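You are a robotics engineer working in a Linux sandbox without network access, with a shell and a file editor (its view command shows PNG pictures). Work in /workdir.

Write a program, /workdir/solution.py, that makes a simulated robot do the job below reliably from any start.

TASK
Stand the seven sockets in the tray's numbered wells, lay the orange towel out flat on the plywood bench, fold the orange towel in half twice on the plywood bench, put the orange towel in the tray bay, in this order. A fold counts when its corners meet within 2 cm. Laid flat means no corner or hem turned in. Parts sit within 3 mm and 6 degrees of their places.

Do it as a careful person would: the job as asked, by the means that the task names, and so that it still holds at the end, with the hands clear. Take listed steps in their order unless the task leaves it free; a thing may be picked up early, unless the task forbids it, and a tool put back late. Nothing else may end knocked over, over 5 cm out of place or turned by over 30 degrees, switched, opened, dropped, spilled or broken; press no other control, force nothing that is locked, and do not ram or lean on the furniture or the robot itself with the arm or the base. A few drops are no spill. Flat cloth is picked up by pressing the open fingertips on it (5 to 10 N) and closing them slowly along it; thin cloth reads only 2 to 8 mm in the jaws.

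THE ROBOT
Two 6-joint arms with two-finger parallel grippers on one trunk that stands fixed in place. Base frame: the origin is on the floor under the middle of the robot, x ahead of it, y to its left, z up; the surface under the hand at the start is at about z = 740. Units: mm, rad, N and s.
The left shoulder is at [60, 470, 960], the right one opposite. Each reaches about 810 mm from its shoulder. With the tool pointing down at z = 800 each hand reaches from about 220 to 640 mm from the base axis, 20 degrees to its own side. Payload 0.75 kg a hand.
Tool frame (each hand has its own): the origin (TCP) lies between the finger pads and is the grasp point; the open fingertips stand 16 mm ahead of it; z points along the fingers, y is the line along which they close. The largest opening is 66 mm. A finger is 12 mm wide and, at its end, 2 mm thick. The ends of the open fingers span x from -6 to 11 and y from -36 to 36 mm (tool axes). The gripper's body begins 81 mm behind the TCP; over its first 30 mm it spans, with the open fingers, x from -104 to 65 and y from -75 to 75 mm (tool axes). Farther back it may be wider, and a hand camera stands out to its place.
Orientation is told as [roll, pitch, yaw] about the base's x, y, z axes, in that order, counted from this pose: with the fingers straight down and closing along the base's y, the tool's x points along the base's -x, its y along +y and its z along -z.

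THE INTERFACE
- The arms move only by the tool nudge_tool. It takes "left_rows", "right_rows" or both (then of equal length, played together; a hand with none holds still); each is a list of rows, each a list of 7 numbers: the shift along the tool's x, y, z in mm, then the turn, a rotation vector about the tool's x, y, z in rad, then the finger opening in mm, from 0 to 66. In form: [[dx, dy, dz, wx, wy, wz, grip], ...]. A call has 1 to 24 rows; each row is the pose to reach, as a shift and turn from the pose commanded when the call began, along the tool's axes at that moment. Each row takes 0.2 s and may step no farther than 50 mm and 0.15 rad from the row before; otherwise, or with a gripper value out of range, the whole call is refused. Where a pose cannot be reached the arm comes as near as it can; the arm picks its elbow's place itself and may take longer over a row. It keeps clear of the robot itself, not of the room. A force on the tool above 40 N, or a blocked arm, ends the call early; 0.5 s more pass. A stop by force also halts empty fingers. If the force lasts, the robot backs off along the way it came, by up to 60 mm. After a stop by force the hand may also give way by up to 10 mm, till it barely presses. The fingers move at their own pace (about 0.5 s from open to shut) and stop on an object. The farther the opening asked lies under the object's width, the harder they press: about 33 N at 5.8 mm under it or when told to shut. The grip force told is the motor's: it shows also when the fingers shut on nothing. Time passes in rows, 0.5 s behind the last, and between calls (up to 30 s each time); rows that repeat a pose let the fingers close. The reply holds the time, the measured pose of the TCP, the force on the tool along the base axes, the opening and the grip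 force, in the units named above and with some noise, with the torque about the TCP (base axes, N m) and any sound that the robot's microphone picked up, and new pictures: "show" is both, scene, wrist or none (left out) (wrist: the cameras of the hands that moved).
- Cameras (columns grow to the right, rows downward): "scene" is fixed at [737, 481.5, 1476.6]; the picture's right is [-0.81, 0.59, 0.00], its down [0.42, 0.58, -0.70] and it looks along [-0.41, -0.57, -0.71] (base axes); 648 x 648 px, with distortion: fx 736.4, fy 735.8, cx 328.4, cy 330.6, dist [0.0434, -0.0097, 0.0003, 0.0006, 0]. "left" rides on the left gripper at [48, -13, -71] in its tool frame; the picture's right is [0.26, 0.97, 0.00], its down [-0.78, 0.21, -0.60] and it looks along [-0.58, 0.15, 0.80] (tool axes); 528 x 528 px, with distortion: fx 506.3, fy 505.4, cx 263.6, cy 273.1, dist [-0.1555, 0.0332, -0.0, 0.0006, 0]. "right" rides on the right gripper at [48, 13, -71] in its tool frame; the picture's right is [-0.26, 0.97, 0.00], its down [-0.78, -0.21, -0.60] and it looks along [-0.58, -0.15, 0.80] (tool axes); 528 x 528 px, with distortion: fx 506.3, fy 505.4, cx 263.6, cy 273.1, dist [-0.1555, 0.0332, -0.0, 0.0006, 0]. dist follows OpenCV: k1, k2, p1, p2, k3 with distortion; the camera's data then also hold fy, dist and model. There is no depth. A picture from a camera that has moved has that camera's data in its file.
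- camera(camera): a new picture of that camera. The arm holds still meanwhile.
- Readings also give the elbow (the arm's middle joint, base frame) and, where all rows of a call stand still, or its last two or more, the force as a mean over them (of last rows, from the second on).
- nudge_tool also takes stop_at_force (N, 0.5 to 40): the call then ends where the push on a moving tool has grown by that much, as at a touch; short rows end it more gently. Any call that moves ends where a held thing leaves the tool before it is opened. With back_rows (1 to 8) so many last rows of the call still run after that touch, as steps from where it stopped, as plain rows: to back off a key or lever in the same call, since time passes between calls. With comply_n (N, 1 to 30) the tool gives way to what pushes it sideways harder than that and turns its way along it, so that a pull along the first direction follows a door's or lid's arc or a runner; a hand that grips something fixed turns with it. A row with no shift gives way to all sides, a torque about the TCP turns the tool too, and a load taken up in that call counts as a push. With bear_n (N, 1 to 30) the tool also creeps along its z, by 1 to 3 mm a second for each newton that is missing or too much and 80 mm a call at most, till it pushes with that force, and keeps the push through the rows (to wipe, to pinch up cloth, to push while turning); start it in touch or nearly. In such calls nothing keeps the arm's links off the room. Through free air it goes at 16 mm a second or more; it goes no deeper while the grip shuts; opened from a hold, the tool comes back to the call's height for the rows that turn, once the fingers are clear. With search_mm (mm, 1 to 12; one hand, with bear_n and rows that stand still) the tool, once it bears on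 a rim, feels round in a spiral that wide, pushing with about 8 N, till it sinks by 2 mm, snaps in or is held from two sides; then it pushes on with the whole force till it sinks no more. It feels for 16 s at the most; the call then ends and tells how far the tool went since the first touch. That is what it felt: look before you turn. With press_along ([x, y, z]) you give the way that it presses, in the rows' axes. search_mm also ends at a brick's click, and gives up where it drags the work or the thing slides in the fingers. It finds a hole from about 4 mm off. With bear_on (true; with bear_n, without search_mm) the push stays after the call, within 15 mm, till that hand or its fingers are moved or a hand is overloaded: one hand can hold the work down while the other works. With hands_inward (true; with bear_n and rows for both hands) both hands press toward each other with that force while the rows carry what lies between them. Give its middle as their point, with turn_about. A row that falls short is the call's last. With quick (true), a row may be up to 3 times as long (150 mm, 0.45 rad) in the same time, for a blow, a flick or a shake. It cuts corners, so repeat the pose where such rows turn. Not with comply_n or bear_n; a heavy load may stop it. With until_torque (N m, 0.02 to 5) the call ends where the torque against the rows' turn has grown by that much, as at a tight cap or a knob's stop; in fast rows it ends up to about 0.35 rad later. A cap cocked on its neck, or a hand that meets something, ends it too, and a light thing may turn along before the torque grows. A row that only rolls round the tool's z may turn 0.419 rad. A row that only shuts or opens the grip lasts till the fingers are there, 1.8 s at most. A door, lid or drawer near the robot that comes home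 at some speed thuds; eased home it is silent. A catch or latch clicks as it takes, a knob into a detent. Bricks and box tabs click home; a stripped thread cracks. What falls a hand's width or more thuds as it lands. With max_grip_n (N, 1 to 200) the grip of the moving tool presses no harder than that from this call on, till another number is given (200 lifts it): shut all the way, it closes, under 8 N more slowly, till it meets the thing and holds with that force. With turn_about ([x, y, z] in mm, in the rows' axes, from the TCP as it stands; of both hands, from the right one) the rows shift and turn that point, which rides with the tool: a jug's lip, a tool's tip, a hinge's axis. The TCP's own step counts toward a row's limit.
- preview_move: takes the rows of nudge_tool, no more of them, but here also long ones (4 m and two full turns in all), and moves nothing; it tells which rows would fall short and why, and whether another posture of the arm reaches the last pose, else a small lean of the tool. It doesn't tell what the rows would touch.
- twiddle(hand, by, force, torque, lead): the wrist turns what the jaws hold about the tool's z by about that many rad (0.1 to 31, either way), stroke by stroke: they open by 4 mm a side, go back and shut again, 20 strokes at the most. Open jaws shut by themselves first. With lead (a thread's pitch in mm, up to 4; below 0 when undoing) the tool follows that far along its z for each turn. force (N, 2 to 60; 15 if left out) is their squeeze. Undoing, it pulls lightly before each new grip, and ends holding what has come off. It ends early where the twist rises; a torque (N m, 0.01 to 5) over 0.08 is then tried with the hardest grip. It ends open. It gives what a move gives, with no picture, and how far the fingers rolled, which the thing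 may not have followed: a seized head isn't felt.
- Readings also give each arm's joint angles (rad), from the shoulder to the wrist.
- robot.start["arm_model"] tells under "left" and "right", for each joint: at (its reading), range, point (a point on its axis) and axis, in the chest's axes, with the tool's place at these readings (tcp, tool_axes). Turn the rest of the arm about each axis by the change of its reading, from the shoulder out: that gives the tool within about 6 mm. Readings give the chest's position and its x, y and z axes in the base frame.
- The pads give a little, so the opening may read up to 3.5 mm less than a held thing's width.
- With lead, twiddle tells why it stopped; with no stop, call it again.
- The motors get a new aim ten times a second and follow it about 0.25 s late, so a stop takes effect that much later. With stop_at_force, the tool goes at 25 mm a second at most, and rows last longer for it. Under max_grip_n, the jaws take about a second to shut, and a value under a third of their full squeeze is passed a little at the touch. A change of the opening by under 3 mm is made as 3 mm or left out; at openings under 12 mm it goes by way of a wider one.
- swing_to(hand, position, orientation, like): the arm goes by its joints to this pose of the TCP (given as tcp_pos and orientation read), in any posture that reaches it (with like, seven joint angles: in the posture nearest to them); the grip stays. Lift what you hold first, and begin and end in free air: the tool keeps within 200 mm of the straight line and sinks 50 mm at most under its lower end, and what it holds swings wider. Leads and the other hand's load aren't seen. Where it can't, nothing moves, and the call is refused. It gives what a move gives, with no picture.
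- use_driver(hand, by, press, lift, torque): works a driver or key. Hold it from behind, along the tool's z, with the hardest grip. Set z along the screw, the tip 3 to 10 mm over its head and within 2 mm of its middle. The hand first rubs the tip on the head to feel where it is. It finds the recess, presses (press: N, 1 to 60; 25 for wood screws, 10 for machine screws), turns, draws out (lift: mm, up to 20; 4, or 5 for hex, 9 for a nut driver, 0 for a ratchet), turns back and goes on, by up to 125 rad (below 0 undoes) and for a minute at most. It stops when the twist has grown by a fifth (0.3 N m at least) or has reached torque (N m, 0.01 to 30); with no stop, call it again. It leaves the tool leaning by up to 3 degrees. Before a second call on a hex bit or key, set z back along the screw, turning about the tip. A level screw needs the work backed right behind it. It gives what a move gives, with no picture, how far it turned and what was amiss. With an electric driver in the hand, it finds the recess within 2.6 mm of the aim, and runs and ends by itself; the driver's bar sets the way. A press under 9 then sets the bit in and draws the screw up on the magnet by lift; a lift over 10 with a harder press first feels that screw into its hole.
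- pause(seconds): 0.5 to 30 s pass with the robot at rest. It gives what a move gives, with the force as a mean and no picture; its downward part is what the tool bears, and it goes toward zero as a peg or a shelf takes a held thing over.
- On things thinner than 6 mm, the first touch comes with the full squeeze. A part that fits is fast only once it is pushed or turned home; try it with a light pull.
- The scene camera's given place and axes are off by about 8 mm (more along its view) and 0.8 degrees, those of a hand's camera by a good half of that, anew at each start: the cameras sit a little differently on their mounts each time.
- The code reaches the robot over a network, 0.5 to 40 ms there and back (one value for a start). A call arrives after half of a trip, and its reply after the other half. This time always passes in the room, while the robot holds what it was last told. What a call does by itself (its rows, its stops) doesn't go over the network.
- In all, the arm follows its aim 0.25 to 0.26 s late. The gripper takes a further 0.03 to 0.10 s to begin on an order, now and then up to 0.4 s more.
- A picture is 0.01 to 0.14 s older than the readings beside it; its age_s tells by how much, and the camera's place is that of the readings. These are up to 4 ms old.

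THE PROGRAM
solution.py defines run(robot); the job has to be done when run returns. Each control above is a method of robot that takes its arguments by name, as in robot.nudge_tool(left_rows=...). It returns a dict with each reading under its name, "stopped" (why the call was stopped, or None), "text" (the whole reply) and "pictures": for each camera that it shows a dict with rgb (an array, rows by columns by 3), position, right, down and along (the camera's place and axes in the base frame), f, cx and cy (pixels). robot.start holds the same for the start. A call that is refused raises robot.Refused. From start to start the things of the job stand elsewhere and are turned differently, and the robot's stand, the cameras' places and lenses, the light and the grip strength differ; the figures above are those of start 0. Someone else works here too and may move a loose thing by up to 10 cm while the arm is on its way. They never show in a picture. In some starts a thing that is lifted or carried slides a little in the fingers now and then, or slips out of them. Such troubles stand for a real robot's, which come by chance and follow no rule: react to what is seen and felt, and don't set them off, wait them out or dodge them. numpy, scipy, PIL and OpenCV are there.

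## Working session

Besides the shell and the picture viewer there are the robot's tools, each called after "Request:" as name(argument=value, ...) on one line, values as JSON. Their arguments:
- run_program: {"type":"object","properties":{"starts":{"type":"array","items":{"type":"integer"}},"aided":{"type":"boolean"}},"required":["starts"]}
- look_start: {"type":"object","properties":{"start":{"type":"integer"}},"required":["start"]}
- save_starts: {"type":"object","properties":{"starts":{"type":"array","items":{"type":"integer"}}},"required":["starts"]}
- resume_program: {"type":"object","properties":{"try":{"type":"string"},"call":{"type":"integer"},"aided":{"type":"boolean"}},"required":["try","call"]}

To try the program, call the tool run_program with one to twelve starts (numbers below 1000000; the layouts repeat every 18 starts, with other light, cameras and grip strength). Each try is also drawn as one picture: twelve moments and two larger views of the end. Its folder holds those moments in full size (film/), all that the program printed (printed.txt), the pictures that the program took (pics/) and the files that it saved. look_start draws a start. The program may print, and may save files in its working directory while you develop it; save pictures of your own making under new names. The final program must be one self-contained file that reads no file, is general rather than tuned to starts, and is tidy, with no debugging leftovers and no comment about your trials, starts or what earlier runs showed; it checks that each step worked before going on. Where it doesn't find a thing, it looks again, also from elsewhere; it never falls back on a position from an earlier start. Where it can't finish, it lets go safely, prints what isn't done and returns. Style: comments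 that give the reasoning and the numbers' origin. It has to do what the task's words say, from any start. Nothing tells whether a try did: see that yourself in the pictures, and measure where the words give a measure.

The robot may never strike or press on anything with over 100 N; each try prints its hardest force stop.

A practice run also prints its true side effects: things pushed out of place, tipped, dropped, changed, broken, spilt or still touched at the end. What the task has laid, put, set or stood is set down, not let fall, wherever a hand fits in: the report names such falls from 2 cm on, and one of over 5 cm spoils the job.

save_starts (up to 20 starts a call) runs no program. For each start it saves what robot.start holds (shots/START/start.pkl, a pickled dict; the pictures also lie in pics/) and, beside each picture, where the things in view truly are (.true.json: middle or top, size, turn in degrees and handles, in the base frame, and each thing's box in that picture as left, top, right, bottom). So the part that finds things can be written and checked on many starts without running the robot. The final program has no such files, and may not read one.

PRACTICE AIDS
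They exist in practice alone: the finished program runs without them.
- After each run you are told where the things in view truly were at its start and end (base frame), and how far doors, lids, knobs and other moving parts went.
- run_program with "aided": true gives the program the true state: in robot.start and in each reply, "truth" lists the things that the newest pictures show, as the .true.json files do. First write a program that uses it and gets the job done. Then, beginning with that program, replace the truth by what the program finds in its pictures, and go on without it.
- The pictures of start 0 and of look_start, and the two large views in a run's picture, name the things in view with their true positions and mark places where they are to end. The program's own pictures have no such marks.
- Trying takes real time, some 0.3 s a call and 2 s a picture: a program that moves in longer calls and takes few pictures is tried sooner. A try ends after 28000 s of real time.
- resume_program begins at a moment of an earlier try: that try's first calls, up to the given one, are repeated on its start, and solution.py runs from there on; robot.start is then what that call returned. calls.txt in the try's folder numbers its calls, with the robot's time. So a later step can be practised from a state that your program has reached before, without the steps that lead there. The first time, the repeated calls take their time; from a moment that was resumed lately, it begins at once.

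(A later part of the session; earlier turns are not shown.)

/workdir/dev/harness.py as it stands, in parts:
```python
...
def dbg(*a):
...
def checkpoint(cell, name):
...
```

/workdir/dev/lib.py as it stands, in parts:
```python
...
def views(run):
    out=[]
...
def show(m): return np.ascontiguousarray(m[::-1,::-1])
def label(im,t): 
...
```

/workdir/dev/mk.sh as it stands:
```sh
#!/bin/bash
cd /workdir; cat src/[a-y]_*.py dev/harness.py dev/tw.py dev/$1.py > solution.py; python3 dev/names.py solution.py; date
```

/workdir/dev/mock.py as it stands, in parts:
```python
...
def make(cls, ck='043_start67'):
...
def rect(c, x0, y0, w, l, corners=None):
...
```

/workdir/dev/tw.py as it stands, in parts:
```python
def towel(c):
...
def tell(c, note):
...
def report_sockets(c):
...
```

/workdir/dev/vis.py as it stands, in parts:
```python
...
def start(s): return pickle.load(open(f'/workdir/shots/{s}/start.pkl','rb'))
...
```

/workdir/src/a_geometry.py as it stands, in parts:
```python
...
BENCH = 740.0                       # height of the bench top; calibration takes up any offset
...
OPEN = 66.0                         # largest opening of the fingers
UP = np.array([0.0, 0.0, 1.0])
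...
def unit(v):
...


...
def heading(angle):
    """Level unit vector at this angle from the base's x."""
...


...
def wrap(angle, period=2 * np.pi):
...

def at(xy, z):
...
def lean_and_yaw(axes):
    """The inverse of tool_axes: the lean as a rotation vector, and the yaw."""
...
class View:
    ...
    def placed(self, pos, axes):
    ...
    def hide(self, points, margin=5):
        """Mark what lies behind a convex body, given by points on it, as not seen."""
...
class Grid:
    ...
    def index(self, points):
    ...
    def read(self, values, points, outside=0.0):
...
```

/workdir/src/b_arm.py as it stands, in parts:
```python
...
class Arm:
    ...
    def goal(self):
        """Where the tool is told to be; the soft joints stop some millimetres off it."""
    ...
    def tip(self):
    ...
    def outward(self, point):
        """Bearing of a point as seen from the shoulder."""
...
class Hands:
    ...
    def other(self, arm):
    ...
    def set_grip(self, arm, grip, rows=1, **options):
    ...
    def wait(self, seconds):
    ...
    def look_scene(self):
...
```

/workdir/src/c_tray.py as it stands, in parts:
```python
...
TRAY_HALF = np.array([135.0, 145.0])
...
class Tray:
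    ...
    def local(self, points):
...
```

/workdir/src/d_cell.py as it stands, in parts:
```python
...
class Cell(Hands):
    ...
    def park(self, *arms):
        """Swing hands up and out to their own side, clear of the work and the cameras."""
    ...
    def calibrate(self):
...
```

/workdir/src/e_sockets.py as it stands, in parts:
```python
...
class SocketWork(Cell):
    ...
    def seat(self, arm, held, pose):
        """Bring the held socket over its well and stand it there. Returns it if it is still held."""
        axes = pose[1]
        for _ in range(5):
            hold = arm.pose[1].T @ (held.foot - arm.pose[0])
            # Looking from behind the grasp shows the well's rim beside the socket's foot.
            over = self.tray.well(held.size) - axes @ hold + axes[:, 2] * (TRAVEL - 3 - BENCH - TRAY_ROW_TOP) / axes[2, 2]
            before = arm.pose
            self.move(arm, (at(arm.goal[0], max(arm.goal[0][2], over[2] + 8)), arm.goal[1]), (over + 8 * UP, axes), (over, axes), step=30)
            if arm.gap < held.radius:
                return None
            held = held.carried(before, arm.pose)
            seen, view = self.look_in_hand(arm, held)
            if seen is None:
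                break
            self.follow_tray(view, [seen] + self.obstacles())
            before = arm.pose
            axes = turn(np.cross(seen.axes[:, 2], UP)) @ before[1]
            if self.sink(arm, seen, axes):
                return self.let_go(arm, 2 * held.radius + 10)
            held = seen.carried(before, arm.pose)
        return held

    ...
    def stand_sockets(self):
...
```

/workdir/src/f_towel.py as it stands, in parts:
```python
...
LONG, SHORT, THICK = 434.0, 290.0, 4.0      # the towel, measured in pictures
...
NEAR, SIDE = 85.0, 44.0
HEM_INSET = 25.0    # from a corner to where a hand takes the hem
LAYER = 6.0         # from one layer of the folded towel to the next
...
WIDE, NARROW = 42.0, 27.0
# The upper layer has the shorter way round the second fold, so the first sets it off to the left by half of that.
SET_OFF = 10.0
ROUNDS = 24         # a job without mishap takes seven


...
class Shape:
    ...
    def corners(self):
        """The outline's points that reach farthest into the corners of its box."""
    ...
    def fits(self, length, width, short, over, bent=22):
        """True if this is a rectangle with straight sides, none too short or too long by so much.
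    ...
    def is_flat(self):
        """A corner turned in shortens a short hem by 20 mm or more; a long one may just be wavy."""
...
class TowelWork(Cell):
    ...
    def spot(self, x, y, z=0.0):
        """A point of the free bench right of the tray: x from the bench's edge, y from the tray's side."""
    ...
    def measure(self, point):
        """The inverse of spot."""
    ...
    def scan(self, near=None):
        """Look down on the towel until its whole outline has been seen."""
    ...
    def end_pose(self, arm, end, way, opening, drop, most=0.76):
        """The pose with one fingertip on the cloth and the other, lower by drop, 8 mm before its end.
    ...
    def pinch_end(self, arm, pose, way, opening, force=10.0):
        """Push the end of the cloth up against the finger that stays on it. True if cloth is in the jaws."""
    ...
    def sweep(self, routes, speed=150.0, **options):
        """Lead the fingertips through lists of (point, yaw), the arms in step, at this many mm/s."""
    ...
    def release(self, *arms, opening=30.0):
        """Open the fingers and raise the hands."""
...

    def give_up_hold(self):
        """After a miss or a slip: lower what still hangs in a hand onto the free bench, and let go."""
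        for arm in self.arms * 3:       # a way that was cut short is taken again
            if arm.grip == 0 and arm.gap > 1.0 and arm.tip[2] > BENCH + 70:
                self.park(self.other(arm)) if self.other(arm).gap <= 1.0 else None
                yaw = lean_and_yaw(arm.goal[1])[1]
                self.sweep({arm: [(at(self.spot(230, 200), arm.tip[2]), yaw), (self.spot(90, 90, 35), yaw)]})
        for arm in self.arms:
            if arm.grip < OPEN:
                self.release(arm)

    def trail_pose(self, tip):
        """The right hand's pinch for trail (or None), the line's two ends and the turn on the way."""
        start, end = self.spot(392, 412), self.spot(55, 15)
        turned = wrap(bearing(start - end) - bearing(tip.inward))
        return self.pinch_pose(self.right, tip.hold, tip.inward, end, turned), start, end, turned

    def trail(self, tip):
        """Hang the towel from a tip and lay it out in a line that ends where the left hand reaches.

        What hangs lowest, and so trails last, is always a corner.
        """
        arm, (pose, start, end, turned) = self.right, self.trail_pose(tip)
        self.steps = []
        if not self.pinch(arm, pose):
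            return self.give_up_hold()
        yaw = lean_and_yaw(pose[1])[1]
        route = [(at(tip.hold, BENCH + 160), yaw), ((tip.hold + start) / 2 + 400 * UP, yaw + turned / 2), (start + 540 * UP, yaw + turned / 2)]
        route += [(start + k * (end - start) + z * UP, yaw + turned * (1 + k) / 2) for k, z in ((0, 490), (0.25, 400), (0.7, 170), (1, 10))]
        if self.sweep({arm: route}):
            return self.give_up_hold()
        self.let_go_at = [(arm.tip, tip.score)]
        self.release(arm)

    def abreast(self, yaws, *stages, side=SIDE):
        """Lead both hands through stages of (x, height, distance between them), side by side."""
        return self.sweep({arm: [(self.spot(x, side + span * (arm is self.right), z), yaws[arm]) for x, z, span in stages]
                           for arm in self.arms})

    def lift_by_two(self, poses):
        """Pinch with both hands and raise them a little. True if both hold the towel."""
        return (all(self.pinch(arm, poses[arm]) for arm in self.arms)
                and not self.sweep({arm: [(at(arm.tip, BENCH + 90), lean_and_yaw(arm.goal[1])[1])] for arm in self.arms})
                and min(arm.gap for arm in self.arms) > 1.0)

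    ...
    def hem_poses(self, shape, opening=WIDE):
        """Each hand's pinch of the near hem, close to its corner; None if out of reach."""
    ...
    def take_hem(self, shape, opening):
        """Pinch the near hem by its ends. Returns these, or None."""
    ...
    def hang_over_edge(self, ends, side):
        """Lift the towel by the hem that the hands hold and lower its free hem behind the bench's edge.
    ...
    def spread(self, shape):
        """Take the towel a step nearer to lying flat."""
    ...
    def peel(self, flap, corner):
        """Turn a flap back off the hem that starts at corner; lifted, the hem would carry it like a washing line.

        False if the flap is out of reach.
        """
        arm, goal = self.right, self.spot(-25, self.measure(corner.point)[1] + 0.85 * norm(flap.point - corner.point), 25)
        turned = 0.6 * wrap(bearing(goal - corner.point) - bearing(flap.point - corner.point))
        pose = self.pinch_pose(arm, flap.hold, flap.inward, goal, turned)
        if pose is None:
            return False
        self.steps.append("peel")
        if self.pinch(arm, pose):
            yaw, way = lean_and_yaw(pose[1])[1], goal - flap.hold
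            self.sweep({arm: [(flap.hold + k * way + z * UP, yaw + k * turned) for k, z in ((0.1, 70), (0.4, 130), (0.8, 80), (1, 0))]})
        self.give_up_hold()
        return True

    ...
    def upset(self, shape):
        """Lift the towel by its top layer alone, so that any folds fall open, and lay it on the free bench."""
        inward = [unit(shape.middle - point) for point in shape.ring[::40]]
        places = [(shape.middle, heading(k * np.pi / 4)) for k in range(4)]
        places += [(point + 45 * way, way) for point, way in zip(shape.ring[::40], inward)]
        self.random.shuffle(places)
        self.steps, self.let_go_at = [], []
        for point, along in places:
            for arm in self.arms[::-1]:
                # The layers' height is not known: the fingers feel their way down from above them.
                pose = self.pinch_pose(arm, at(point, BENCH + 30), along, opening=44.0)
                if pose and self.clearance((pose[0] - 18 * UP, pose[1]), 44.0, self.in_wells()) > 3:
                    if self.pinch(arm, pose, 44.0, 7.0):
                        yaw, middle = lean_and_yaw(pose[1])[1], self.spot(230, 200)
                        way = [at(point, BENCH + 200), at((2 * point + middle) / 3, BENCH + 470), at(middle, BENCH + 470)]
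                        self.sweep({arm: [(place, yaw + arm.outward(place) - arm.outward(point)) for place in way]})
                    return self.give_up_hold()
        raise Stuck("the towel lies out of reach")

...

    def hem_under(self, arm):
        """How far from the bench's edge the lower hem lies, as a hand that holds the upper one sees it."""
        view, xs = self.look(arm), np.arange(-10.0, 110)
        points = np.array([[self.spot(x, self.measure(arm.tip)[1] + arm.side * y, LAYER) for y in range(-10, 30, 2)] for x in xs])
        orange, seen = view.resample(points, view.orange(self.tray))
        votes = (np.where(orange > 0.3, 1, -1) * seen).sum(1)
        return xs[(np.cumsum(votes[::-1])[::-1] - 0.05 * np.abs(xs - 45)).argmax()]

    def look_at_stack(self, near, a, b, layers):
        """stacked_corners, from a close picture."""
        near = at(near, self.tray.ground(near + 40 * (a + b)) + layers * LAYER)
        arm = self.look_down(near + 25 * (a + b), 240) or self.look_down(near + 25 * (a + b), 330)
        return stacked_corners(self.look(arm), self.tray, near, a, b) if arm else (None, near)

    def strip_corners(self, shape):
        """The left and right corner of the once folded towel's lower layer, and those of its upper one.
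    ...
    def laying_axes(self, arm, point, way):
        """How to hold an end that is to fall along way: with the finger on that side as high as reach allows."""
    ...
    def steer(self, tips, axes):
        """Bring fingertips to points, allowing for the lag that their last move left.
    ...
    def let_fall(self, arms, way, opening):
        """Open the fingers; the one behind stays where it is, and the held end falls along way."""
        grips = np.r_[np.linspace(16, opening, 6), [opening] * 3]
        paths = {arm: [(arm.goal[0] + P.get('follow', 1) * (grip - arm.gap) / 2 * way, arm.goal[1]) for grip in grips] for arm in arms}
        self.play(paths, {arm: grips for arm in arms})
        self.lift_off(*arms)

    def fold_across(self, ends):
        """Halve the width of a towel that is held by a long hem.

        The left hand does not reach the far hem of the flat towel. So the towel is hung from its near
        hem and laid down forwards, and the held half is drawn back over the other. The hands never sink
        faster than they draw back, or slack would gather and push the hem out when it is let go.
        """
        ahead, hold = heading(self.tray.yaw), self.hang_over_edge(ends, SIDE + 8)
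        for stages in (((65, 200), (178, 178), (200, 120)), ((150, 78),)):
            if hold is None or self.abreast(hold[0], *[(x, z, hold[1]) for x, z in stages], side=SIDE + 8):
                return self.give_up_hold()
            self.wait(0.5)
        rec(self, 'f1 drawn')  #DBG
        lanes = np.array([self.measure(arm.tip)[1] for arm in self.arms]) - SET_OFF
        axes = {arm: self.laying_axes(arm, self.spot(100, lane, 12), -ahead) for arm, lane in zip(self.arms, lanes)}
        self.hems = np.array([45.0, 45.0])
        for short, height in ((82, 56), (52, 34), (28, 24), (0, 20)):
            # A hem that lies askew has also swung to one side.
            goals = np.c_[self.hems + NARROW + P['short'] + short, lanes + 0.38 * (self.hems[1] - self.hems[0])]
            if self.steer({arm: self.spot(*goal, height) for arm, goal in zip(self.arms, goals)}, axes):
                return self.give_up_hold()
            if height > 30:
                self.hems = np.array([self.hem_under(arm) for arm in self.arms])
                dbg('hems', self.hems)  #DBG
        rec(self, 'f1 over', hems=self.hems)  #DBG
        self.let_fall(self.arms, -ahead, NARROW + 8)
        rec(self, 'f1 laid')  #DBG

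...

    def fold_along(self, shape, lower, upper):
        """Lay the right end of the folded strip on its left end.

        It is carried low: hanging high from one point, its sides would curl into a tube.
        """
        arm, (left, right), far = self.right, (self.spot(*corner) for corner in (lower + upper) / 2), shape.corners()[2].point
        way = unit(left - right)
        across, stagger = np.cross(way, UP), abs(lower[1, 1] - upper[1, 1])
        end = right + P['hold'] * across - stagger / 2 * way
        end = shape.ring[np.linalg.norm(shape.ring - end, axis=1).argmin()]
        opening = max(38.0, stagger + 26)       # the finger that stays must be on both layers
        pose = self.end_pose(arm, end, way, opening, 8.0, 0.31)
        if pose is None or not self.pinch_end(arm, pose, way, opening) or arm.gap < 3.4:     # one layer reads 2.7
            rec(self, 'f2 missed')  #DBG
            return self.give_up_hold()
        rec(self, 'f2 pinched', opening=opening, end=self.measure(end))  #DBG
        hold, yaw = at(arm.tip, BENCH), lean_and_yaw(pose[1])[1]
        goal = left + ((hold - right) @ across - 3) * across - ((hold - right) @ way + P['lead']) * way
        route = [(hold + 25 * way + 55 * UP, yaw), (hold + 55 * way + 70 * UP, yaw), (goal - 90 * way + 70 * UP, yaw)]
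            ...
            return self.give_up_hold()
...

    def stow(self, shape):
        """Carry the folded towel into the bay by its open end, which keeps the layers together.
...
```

```bash
cd /workdir/dev; cat > k8.py <<'EOF'
from lib import *
def orange2(self, tray):
    r, g, b = cv2.split(cv2.GaussianBlur(self.rgb.astype(np.float32), (0, 0), 0.8) + 6)
    red, yellow = np.log(r / g * (285 - g) / (285 - r)), np.log(g / b * ((285 - b) / (285 - g)) ** 0.25)
    beside = self.placed(self.pos, self.axes)
    beside.hide(np.linspace(tray.corners()[:, None], tray.corners(), 12), 3)
    plywood = beside.free & (red > 0.25) & (red < 0.8) & (r < 245) & (r > 60)
    wood_red, wood_yellow = (np.median(red[plywood]), np.median(yellow[plywood])) if plywood.sum() > 2000 else (0.5, 0.45)
    orange = np.minimum((red - wood_red) / 1.1, (r - g - 28) / 50 + np.maximum(235 - r, 0) / 40)
    orange = np.maximum(orange, np.clip((r - 240) / 20, 0, 1) * (yellow - wood_yellow - 0.06) / 0.2)
    return np.where(beside.free, orange, (orange - 0.38) / 0.62).astype(np.float32), wood_red, wood_yellow
ims=[]
for run,ks in (('046_start97',(0,16)),('043_start55',(3,9)),('043_start57',(3,12)),('045_start74',(6,)),('045_start85',(10,)),('046_start75',(8,)),('046_start83',(9,))):
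  V=[v for v in views(run) if v.tag=='scan']
  for k in ks:
    v=V[k]; o=v.orange(v.tray); o2,a,b=orange2(v,v.tray); f=lambda o: cv2.resize(np.dstack([np.clip(o*200,0,255),np.clip(o*200,0,255),(o>0.3)*255]).astype(np.uint8),(190,190))
    ims.append(np.vstack([label(cv2.resize(v.rgb,(190,190)),f'{run[-2:]} {v.cam[0]} {a:.2f} {b:.2f}'),f(o),f(o2)]))
cv2.imwrite('/tmp/o.png',np.hstack(ims)[...,::-1])
EOF
python3 k8.py
```

```text
(no output)
```

View /tmp/o.png

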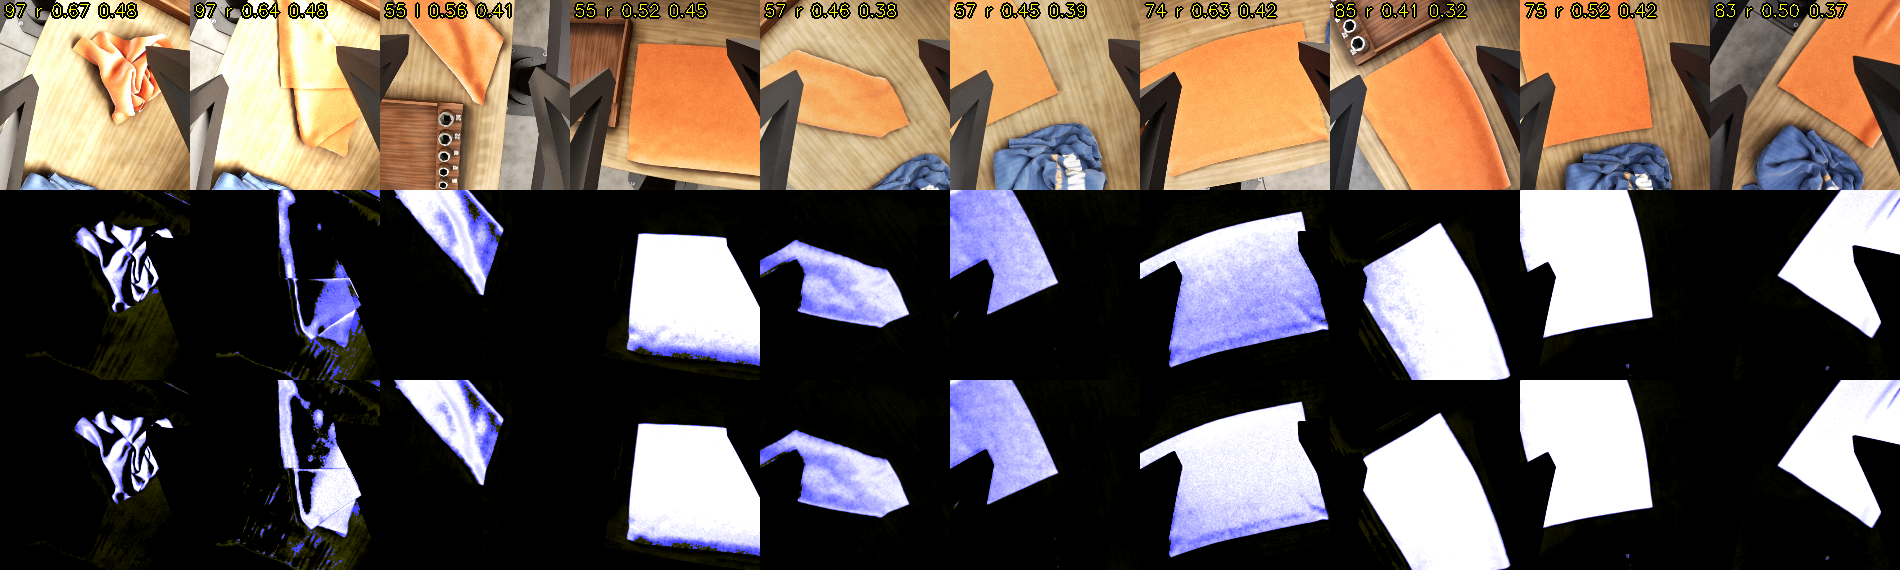

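```bash
cd /workdir; cp -r src src_bak_2320; python3 - <<'EOF'
p='/workdir/src/a_geometry.py'; s=open(p).read()
old=s[s.index("        red, yellow = np.log(r / g"):s.index("        return np.where(beside.free, orange")]
new='''        # The terms with 285 undo the cameras' roll-off in bright places.
        red, yellow = np.log(r / g * (285 - g) / (285 - r)), np.log(g / b * ((285 - b) / (285 - g)) ** 0.23)
        beside = self.placed(self.pos, self.axes)
        beside.hide(np.linspace(tray.corners()[:, None], tray.corners(), 12), 3)
        plywood = beside.free & (red > 0.25) & (red < 0.8) & (r > 60) & (r < 245)
        wood_red, wood_yellow = (np.median(red[plywood]), np.median(yellow[plywood])) if plywood.sum() > 2000 else (0.5, 0.42)
        orange = np.minimum((red - wood_red) / 1.1, (r - g - 28) / 50 + np.maximum(235 - r, 0) / 40)
        orange = np.maximum(orange, np.clip((r - 240) / 20, 0, 1) * (yellow - wood_yellow - 0.06) / 0.2)
'''
open(p,'w').write(s.replace(old,new))

p='/workdir/src/e_sockets.py'; s=open(p).read()
s=s.replace("        axes = pose[1]\n        for _ in range(5):","        axes = pose[1]\n        for _ in range(3):")
open(p,'w').write(s)

p='/workdir/src/f_towel.py'; s=open(p).read()
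def swap(a,b,new):
    global s
    i=s.index(a); j=s.index(b,i); s=s[:i]+new+s[j:]
swap("    def give_up_hold(self):","    def trail_pose",'''    def give_up_hold(self):
        """After a miss or a slip: lay what still hangs in a hand on the free bench, and let go.

        It is lifted clear first, since cloth that hangs over the bench's edge would pull the rest down.
        """
        for arm in self.arms[::-1] * 3:     # a way that was cut short is taken again
            if arm.grip == 0 and arm.gap > 1.0 and arm.tip[2] > BENCH + 70:
                if self.other(arm).grip == 0:
                    self.release(self.other(arm))
                self.park(self.other(arm))
                here, middle, end = arm.tip, self.spot(230, 200, 470), self.spot(90, 90, 35)
                spin = np.clip(wrap(lean_and_yaw(arm.goal[1])[1] - arm.outward(here)), -2, 2)
                self.sweep({arm: [(place, arm.outward(place) + spin) for place in (at((2 * here + middle) / 3, middle[2]), middle, end)]})
        for arm in self.arms:
            if arm.grip < OPEN:
                self.release(arm)

''')
swap('''        """Lead both hands through stages of (x, height, distance between them), side by side."""''',"    def lift_by_two",'''        """Lead both hands through stages of (x, height, distance between them). True if a hold is lost."""
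        routes = {arm: [(self.spot(x, side + span * (arm is self.right), z), yaws[arm]) for x, z, span in stages] for arm in self.arms}
        return self.sweep(routes) or min(arm.gap for arm in self.arms) < 1.0

''')
s=s.replace("self.spot(-25, self.measure(corner.point)[1] + 0.85","self.spot(12, self.measure(corner.point)[1] + 0.85")
swap("                        yaw, middle = lean_and_yaw(pose[1])[1], self.spot(230, 200)","                    return self.give_up_hold()\n        raise",'''                        self.sweep({arm: [(at(point, BENCH + 200), lean_and_yaw(pose[1])[1])]})
''')
swap("    def hem_under(self, arm):","    def look_at_stack","")
swap("    def fold_across(self, ends):","    def fold_along",'''    def lay_hem(self, goals, stages):
        """Draw the held hem towards the robot until the fingertips are at goals (measured like spot), and let it fall.

        stages tell how far before its goal and how high a hand passes. It never sinks faster than it
        draws back, or slack would gather and push the hem out when it is let go.
        """
        ahead = heading(self.tray.yaw)
        axes = {arm: self.laying_axes(arm, self.spot(*goal, 12), -ahead) for arm, goal in goals.items()}
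        for before, height in stages:
            if self.steer({arm: self.spot(x + before, y, height) for arm, (x, y) in goals.items()}, axes):
                return self.give_up_hold()
        rec(self, 'hem over', goals={arm.name: goal for arm, goal in goals.items()})  #DBG
        self.let_fall(list(goals), -ahead, NARROW + 8)
        rec(self, 'hem laid')  #DBG

    def fold_across(self, ends):
        """Fold a towel that is held by a long hem across, but stop short, so that both hems show.

        The left hand does not reach the far hem of the flat towel. So the towel is hung from its near
        hem and laid down forwards, and the held half is drawn back over the other.
        """
        hold = self.hang_over_edge(ends, SIDE + 8)
        # 280 mm from the bench's edge, the hands have drawn all of the towel up on it.
        for stages in (((65, 200), (190, 175), (245, 135)), ((205, 105), (170, 72))):
            if hold is None or self.abreast(hold[0], *[(x, z, hold[1]) for x, z in stages], side=SIDE + 8):
                return self.give_up_hold()
            self.wait(0.5)
        rec(self, 'f1 drawn')  #DBG
        self.hems = np.array([52.0, 52.0])
        self.lay_hem({arm: (112, self.measure(arm.tip)[1] - P['set1']) for arm in self.arms}, ((34, 40), (14, 25), (0, 20)))

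    def take_upper_hem(self, upper, arms):
        """Pinch the upper layer's hem alone, by its ends. Returns these, or None."""
        a, b = (self.spot(*corner, LAYER) for corner in upper)
        way = np.cross(UP, unit(b - a))
        for arm in arms:
            pose = self.end_pose(arm, (a if arm is self.left else b) + arm.side * HEM_INSET * unit(b - a) + 3 * UP, way, NARROW, P['how'][0])
            if pose is None or not self.pinch_end(arm, pose, way, NARROW, P['how'][1]):
                rec(self, 'al missed', arm=arm.name)  #DBG
                return None
        rec(self, 'al pinched')  #DBG
        return a, b

    def lay_anew(self, upper, wanted, arms):
        """Lift the upper layer off the lower, which it would drag along, and lay its corners where they are wanted."""
        if self.take_upper_hem(upper, arms) is None:
            return self.give_up_hold()
        goals, lifted = {}, {}
        for arm, corner, place in zip(self.arms, upper, wanted):
            if arm in arms:
                x, y, _ = self.measure(arm.tip)
                goals[arm], lifted[arm] = (place[0] + TAIL, y + place[1] - corner[1]), self.spot(x + 12, y, 42)
        if self.steer(lifted, {arm: arm.pose[1] for arm in arms}):
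            return self.give_up_hold()
        # One hand alone stays low, or it would pull the other corner in.
        self.lay_hem(goals, ((95, 85), (60, 52), (32, 32), (12, 23), (0, 20))[P['first'] if len(arms) > 1 else 2:])

''')
s=s.replace("SET_OFF = 10.0\n","SET_OFF = 10.0\nTAIL = 15.0         # how far beyond the fingertips a hem lands\n")
s=s.replace("P.get('follow', 1) * (grip","(grip")
open(p,'w').write(s)
EOF
cat > dev/t18.py <<'EOF'
CAP = 1300; REC = []; P = {}; IDX = {}
def fspots(c, Q): q = c.tray.local(np.array(Q)); return np.c_[q[:, 0] + 250, -TRAY_HALF[1] - q[:, 1], q[:, 2]]
def rec(c, note, **kw):
    T = fspots(c, tell(c, note))
    if note == 'f1 drawn':
        z = np.argsort(T[:, 2]); IDX.update(lower=z[:2][np.argsort(T[z[:2], 1])], upper=z[2:][np.argsort(T[z[2:], 1])])
    REC.append(dict(note=note, call=DEV['calls'], t=DEV['t'], T=T, idx=dict(IDX), tips=fspots(c, [a.tip for a in c.arms]), axes=[a.pose[1] for a in c.arms], gaps=[a.gap for a in c.arms], P=dict(P), **kw))
    pickle.dump(REC, open('rec.pkl', 'wb')); return T
def closeups(c, shape, before, stage): pass
class X(Job): pass
def cycle(c, rng, S):
    pick = lambda *o: o[rng.integers(len(o))]
    ahead, leftward = heading(c.tray.yaw), heading(c.tray.yaw + np.pi / 2)
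    shape = c.scan(dict(heap=c.spot(170, 230), strip=c.spot(120, 240), packet=c.spot(120, 140), bay=c.tray.pos)[S['state']]); f = shape.area / LONG / SHORT
    dbg('STATE', S, f); P.clear(); P.update(set1=pick(0, 10), first=pick(0, 1), hold=45, lead=4, roll=pick(-0.4, -0.1), z2=pick(28, 34), how=pick((3.0, 5.0), (3.0, 5.0), (4.0, 8.0)))
    if S['state'] == 'heap':
        if shape.is_flat() and c.hem_poses(shape, NARROW):
            c.steps, c.let_go_at = [], []; rec(c, 'f1 start', outline=fspots(c, [t.point for t in shape.corners()]))
            c.fold_across(c.take_hem(shape, NARROW))
            if REC[-1]['note'] == 'hem laid': S.update(state='strip', draws=0, real=0, tries=0, stows=0, practice=1 if DEV['t'] < 800 else 0)
        else: c.spread(shape)
    elif S['state'] == 'strip':
        if not shape.fits(LONG, SHORT / 2, 45, 75, 45):
            S['state'] = 'heap'
            return c.upset(shape) if f < 0.6 else c.spread(shape)
        seen = c.strip_corners(shape); T = rec(c, 'al seen', seen=seen, outline=fspots(c, [t.point for t in shape.corners()]))
        true = np.array([T[IDX['lower'], :2], T[IDX['upper'], :2]])
        good = seen is not None and np.abs(np.array(seen) - true).max() < 9; dbg('VISION', good, seen and (np.array(seen) - true).ravel())
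        lower, upper = seen if good else true; off = upper - lower; dbg('OFF', off.ravel(), 'true', (true[1] - true[0]).ravel())
        arms = [arm for arm, dx in zip(c.arms, off[:, 0]) if abs(dx - 2) > 8] if S['real'] else c.arms
        if S['draws'] < S['practice']:
            S['draws'] += 1; s = pick(0, 10, 16); wanted = lower + [[27, -s], [27, -s]]; rec(c, 'al start', upper=upper, wanted=wanted, lower=lower); c.lay_anew(upper, wanted, arms)
        elif arms and S['real'] < 3:
            S['real'] += 1; wanted = lower + [[2, -9], [2, -13]]; rec(c, 'al start', upper=upper, wanted=wanted, lower=lower, arms=[a.name for a in arms]); c.lay_anew(upper, wanted, arms)
        else:
            rec(c, 'f2 start'); c.fold_along(shape, lower, upper); S['tries'] += 1
            if REC[-1]['note'] == 'f2 laid': S['state'] = 'packet'
            elif S['tries'] > 1: S['state'] = 'bad'
    else:
        if not shape.fits(LONG / 2, SHORT / 2, 50, 60, 50): S['state'] = 'bad'
        else:
            a, b, d, e = (t.point for t in shape.corners())
            turned = S['state'] == 'bay' and c.tray.pos[1] < 50
            top, outer = c.look_at_stack(*((d, -ahead, leftward) if turned else (a, ahead, -leftward)), 4)
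            rec(c, S['state'] + ' seen', top=None if top is None else c.measure(top), outer=c.measure(outer), outline=fspots(c, [a, b, d, e]))
            if S['state'] == 'bay': S['state'] = 'bad'
            else:
                c.stow(shape); S['stows'] += 1
                if REC[-1]['note'] == 'st laid': S['state'] = 'bay'
                elif S['stows'] > 1: S['state'] = 'bad'
    if S['state'] == 'bad':
        if DEV['t'] > CAP - 330: return True
        S['state'] = 'heap'; c.upset(shape)
def experiment(robot):
    c = X(robot); c.calibrate(); rng = np.random.default_rng(int(abs(robot.start['left_tcp_pos'][0]) * 10 + abs(robot.start['right_tcp_pos'][1]) * 1000))
    try: c.stand_sockets()
    except Stuck as e: dbg('STUCK', e)
    c.park(*c.arms); checkpoint(c, 'sockets'); c.look_scene(); report_sockets(c); S = dict(state='heap'); errors = 0
    while DEV['t'] < CAP + 150 * (S['state'] != 'heap') and errors < 2:
        try:
            if cycle(c, rng, S): break
        except Exception as e:
            dbg('STUCK', traceback.format_exc()); errors += 1; c.give_up_hold()
    c.give_up_hold(); c.park(*c.arms); tell(c, 'END'); report_sockets(c)
EOF
dev/mk.sh t18; python3 -c "import solution"; cd dev; cat > m3.py <<'EOF'
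from mock import *
for ck in ('046_start97','046_start87','046_start83','043_start55'):
  c=make(X,ck); print(ck,c.tray.pos); c.hems=np.array([45.,45]); rng=np.random.default_rng(1); D=dict(draws=0,real=0,tries=0,stows=0,practice=1)
  for state,args,st in (('heap',(50,30,290,434),{}),('strip',(45,30,165,434,[(45,30),(45,464),(97,460),(100,27)]),D),('strip',(45,30,155,434,[(45,30),(45,464),(72,460),(72,27)]),{**D,'draws':1}),('strip',(45,30,145,434,[(45,30),(45,464),(47,460),(60,27)]),{**D,'draws':1,'real':1}),('strip',(45,30,145,434,[(45,30),(45,464),(47,451),(47,23)]),{**D,'draws':1,'real':1}),('packet',(45,30,145,217),D),('bay',(190,-250,145,217),D)):
    DEV['t']=0; t=DEV['t']; sh=rect(c,*args); c.scan=lambda near: sh; St=dict(state=state,**st); n=len(REC)
    S.IDX.update(lower=np.array([0,1]),upper=np.array([3,2]))
    cycle(c,rng,St); print(state,St['state'],round(DEV['t']-t),[r['note'] for r in REC[n:]])
  c.hang_over_edge(c.take_hem(rect(c,50,30,290,434),NARROW),52); t=DEV['t']; c.give_up_hold(); print('give up',DEV['t']-t)
  c.hang_over_edge(c.take_hem(rect(c,50,30,290,434),NARROW),52); t=DEV['t']; c.right.gap=0; c.give_up_hold(); print('give up',DEV['t']-t)
EOF
python3 m3.py
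```

```text
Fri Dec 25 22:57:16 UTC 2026
046_start97 [503.7  20.8 740. ]
heap strip 43 ['f1 start', 'f1 drawn', 'hem over', 'hem laid']
strip strip 9 ['al seen', 'al start', 'al missed']
strip strip 44 ['al seen', 'al start', 'al pinched', 'hem over', 'hem laid']
strip strip 34 ['al seen', 'al start', 'al pinched', 'hem over', 'hem laid']
strip packet 31 ['al seen', 'f2 start', 'f2 pinched', 'f2 over', 'f2 laid']
packet bay 28 ['packet seen', 'st pinched', 'st over', 'st laid']
bay heap 30 ['bay seen']
   unreachable left [-27.  45. 282.] lift_off
give up 15.79999999999999
give up 16.80000000000001
046_start87 [497.4  73.2 740. ]
heap strip 43 ['f1 start', 'f1 drawn', 'hem over', 'hem laid']
strip strip 46 ['al seen', 'al start', 'al pinched', 'hem over', 'hem laid']
strip strip 48 ['al seen', 'al start', 'al pinched', 'hem over', 'hem laid']
strip strip 35 ['al seen', 'al start', 'al pinched', 'hem over', 'hem laid']
strip packet 30 ['al seen', 'f2 start', 'f2 pinched', 'f2 over', 'f2 laid']
packet bay 28 ['packet seen', 'st pinched', 'st over', 'st laid']
bay heap 33 ['bay seen']
   unreachable left [-26.  48. 283.] lift_off
give up 15.79999999999999
give up 16.799999999999997
046_start83 [552.5 124.8 740. ]
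heap strip 42 ['f1 start', 'f1 drawn', 'hem over', 'hem laid']
strip strip 43 ['al seen', 'al start', 'al pinched', 'hem over', 'hem laid']
strip strip 46 ['al seen', 'al start', 'al pinched', 'hem over', 'hem laid']
strip strip 33 ['al seen', 'al start', 'al pinched', 'hem over', 'hem laid']
strip packet 30 ['al seen', 'f2 start', 'f2 pinched', 'f2 over', 'f2 laid']
packet bay 30 ['packet seen', 'st pinched', 'st over', 'st laid']
bay heap 30 ['bay seen']
   unreachable left [-26.  50. 266.] lift_off
give up 15.79999999999999
give up 15.59999999999998
043_start55 [505.8 220.5 740. ]
heap strip 41 ['f1 start', 'f1 drawn', 'hem over', 'hem laid']
strip strip 48 ['al seen', 'al start', 'al pinched', 'hem over', 'hem laid']
strip strip 50 ['al seen', 'al start', 'al pinched', 'hem over', 'hem laid']
strip strip 37 ['al seen', 'al start', 'al pinched', 'hem over', 'hem laid']
strip packet 33 ['al seen', 'f2 start', 'f2 pinched', 'f2 over', 'f2 laid']
   unreachable right [ 86.  30. 150.] park
packet bay 30 ['packet seen', 'st pinched', 'st over', 'st laid']
bay heap 25 ['bay seen']
give up 15.79999999999999
give up 15.59999999999998
```

```bash
cd /workdir/dev; cat > m4.py <<'EOF'
from mock import *
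c=make(X,'046_start97'); L=c.left; ahead=heading(c.tray.yaw)
for y in (30,40,50,60,70):
  print(y,[int(c.end_pose(L,c.spot(x,y,9),ahead,NARROW,3.0) is not None) for x in range(50,135,5)])
c.free_for=lambda *a: True
for y in (30,50,70):
  print(y,[int(c.end_pose(L,c.spot(x,y,9),ahead,NARROW,3.0) is not None) for x in range(50,135,5)])
for y in (30,50,70):
  print(y,[int(c.end_pose(L,c.spot(x,y,9),ahead,NARROW,3.0,0.85) is not None) for x in range(50,135,5)])
EOF
python3 m4.py
```

```text
30 [1, 1, 1, 1, 1, 1, 1, 1, 1, 1, 1, 1, 1, 0, 0, 0, 0]
40 [1, 1, 1, 1, 1, 1, 1, 1, 1, 1, 1, 0, 0, 0, 0, 0, 0]
50 [1, 1, 1, 1, 1, 1, 1, 1, 1, 0, 0, 0, 0, 0, 0, 0, 0]
60 [1, 1, 1, 1, 1, 0, 0, 0, 0, 0, 0, 0, 0, 0, 0, 0, 0]
70 [1, 1, 0, 0, 0, 0, 0, 0, 0, 0, 0, 0, 0, 0, 0, 0, 0]
30 [1, 1, 1, 1, 1, 1, 1, 1, 1, 1, 1, 1, 1, 1, 1, 1, 1]
50 [1, 1, 1, 1, 1, 1, 1, 1, 1, 1, 1, 0, 0, 0, 0, 0, 0]
70 [1, 1, 1, 1, 0, 0, 0, 0, 0, 0, 0, 0, 0, 0, 0, 0, 0]
30 [1, 1, 1, 1, 1, 1, 1, 1, 1, 1, 1, 1, 1, 1, 1, 1, 1]
50 [1, 1, 1, 1, 1, 1, 1, 1, 1, 1, 1, 1, 1, 0, 0, 0, 0]
70 [1, 1, 1, 1, 1, 1, 0, 0, 0, 0, 0, 0, 0, 0, 0, 0, 0]
```

```bash
cd /workdir; python3 - <<'EOF'
p='/workdir/src/f_towel.py'; s=open(p).read()
s=s.replace('''            pose = self.end_pose(arm, (a if arm is self.left else b) + arm.side * HEM_INSET * unit(b - a) + 3 * UP, way, NARROW, P['how'][0])
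            if pose is None''','''            points = [(a if arm is self.left else b) + arm.side * inset * unit(b - a) + 3 * UP for inset in (HEM_INSET, 18, 12)]
            pose = next(filter(None, (self.end_pose(arm, point, way, NARROW, P['how'][0]) for point in points)), None)
            if pose is None''')
s=s.replace("{arm: (112, self.measure(arm.tip)[1] - P['set1'])","{arm: (107 - 5 * arm.side, self.measure(arm.tip)[1] - P['set1'])")
s=s.replace('''                if self.other(arm).grip == 0:
                    self.release(self.other(arm))
                self.park''','''                self.set_grip(self.other(arm), OPEN, 3)
                self.park''')
s=s.replace('''        for arm in self.arms:
            if arm.grip < OPEN:
                self.release(arm)

    def trail_pose''','''        for arm in self.arms:
            if arm.grip < OPEN:
                self.release(arm)

    def trail_pose''')
open(p,'w').write(s)
EOF
dev/mk.sh t18; python3 -c "import solution"; cd dev; python3 m3.py | head -10
```

```text
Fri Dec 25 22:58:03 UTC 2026
046_start97 [503.7  20.8 740. ]
heap strip 43 ['f1 start', 'f1 drawn', 'hem over', 'hem laid']
strip strip 46 ['al seen', 'al start', 'al pinched', 'hem over', 'hem laid']
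strip strip 47 ['al seen', 'al start', 'al pinched', 'hem over', 'hem laid']
strip strip 34 ['al seen', 'al start', 'al pinched', 'hem over', 'hem laid']
strip packet 31 ['al seen', 'f2 start', 'f2 pinched', 'f2 over', 'f2 laid']
packet bay 28 ['packet seen', 'st pinched', 'st over', 'st laid']
bay heap 31 ['bay seen']
give up 14.299999999999983
give up 15.299999999999983
```

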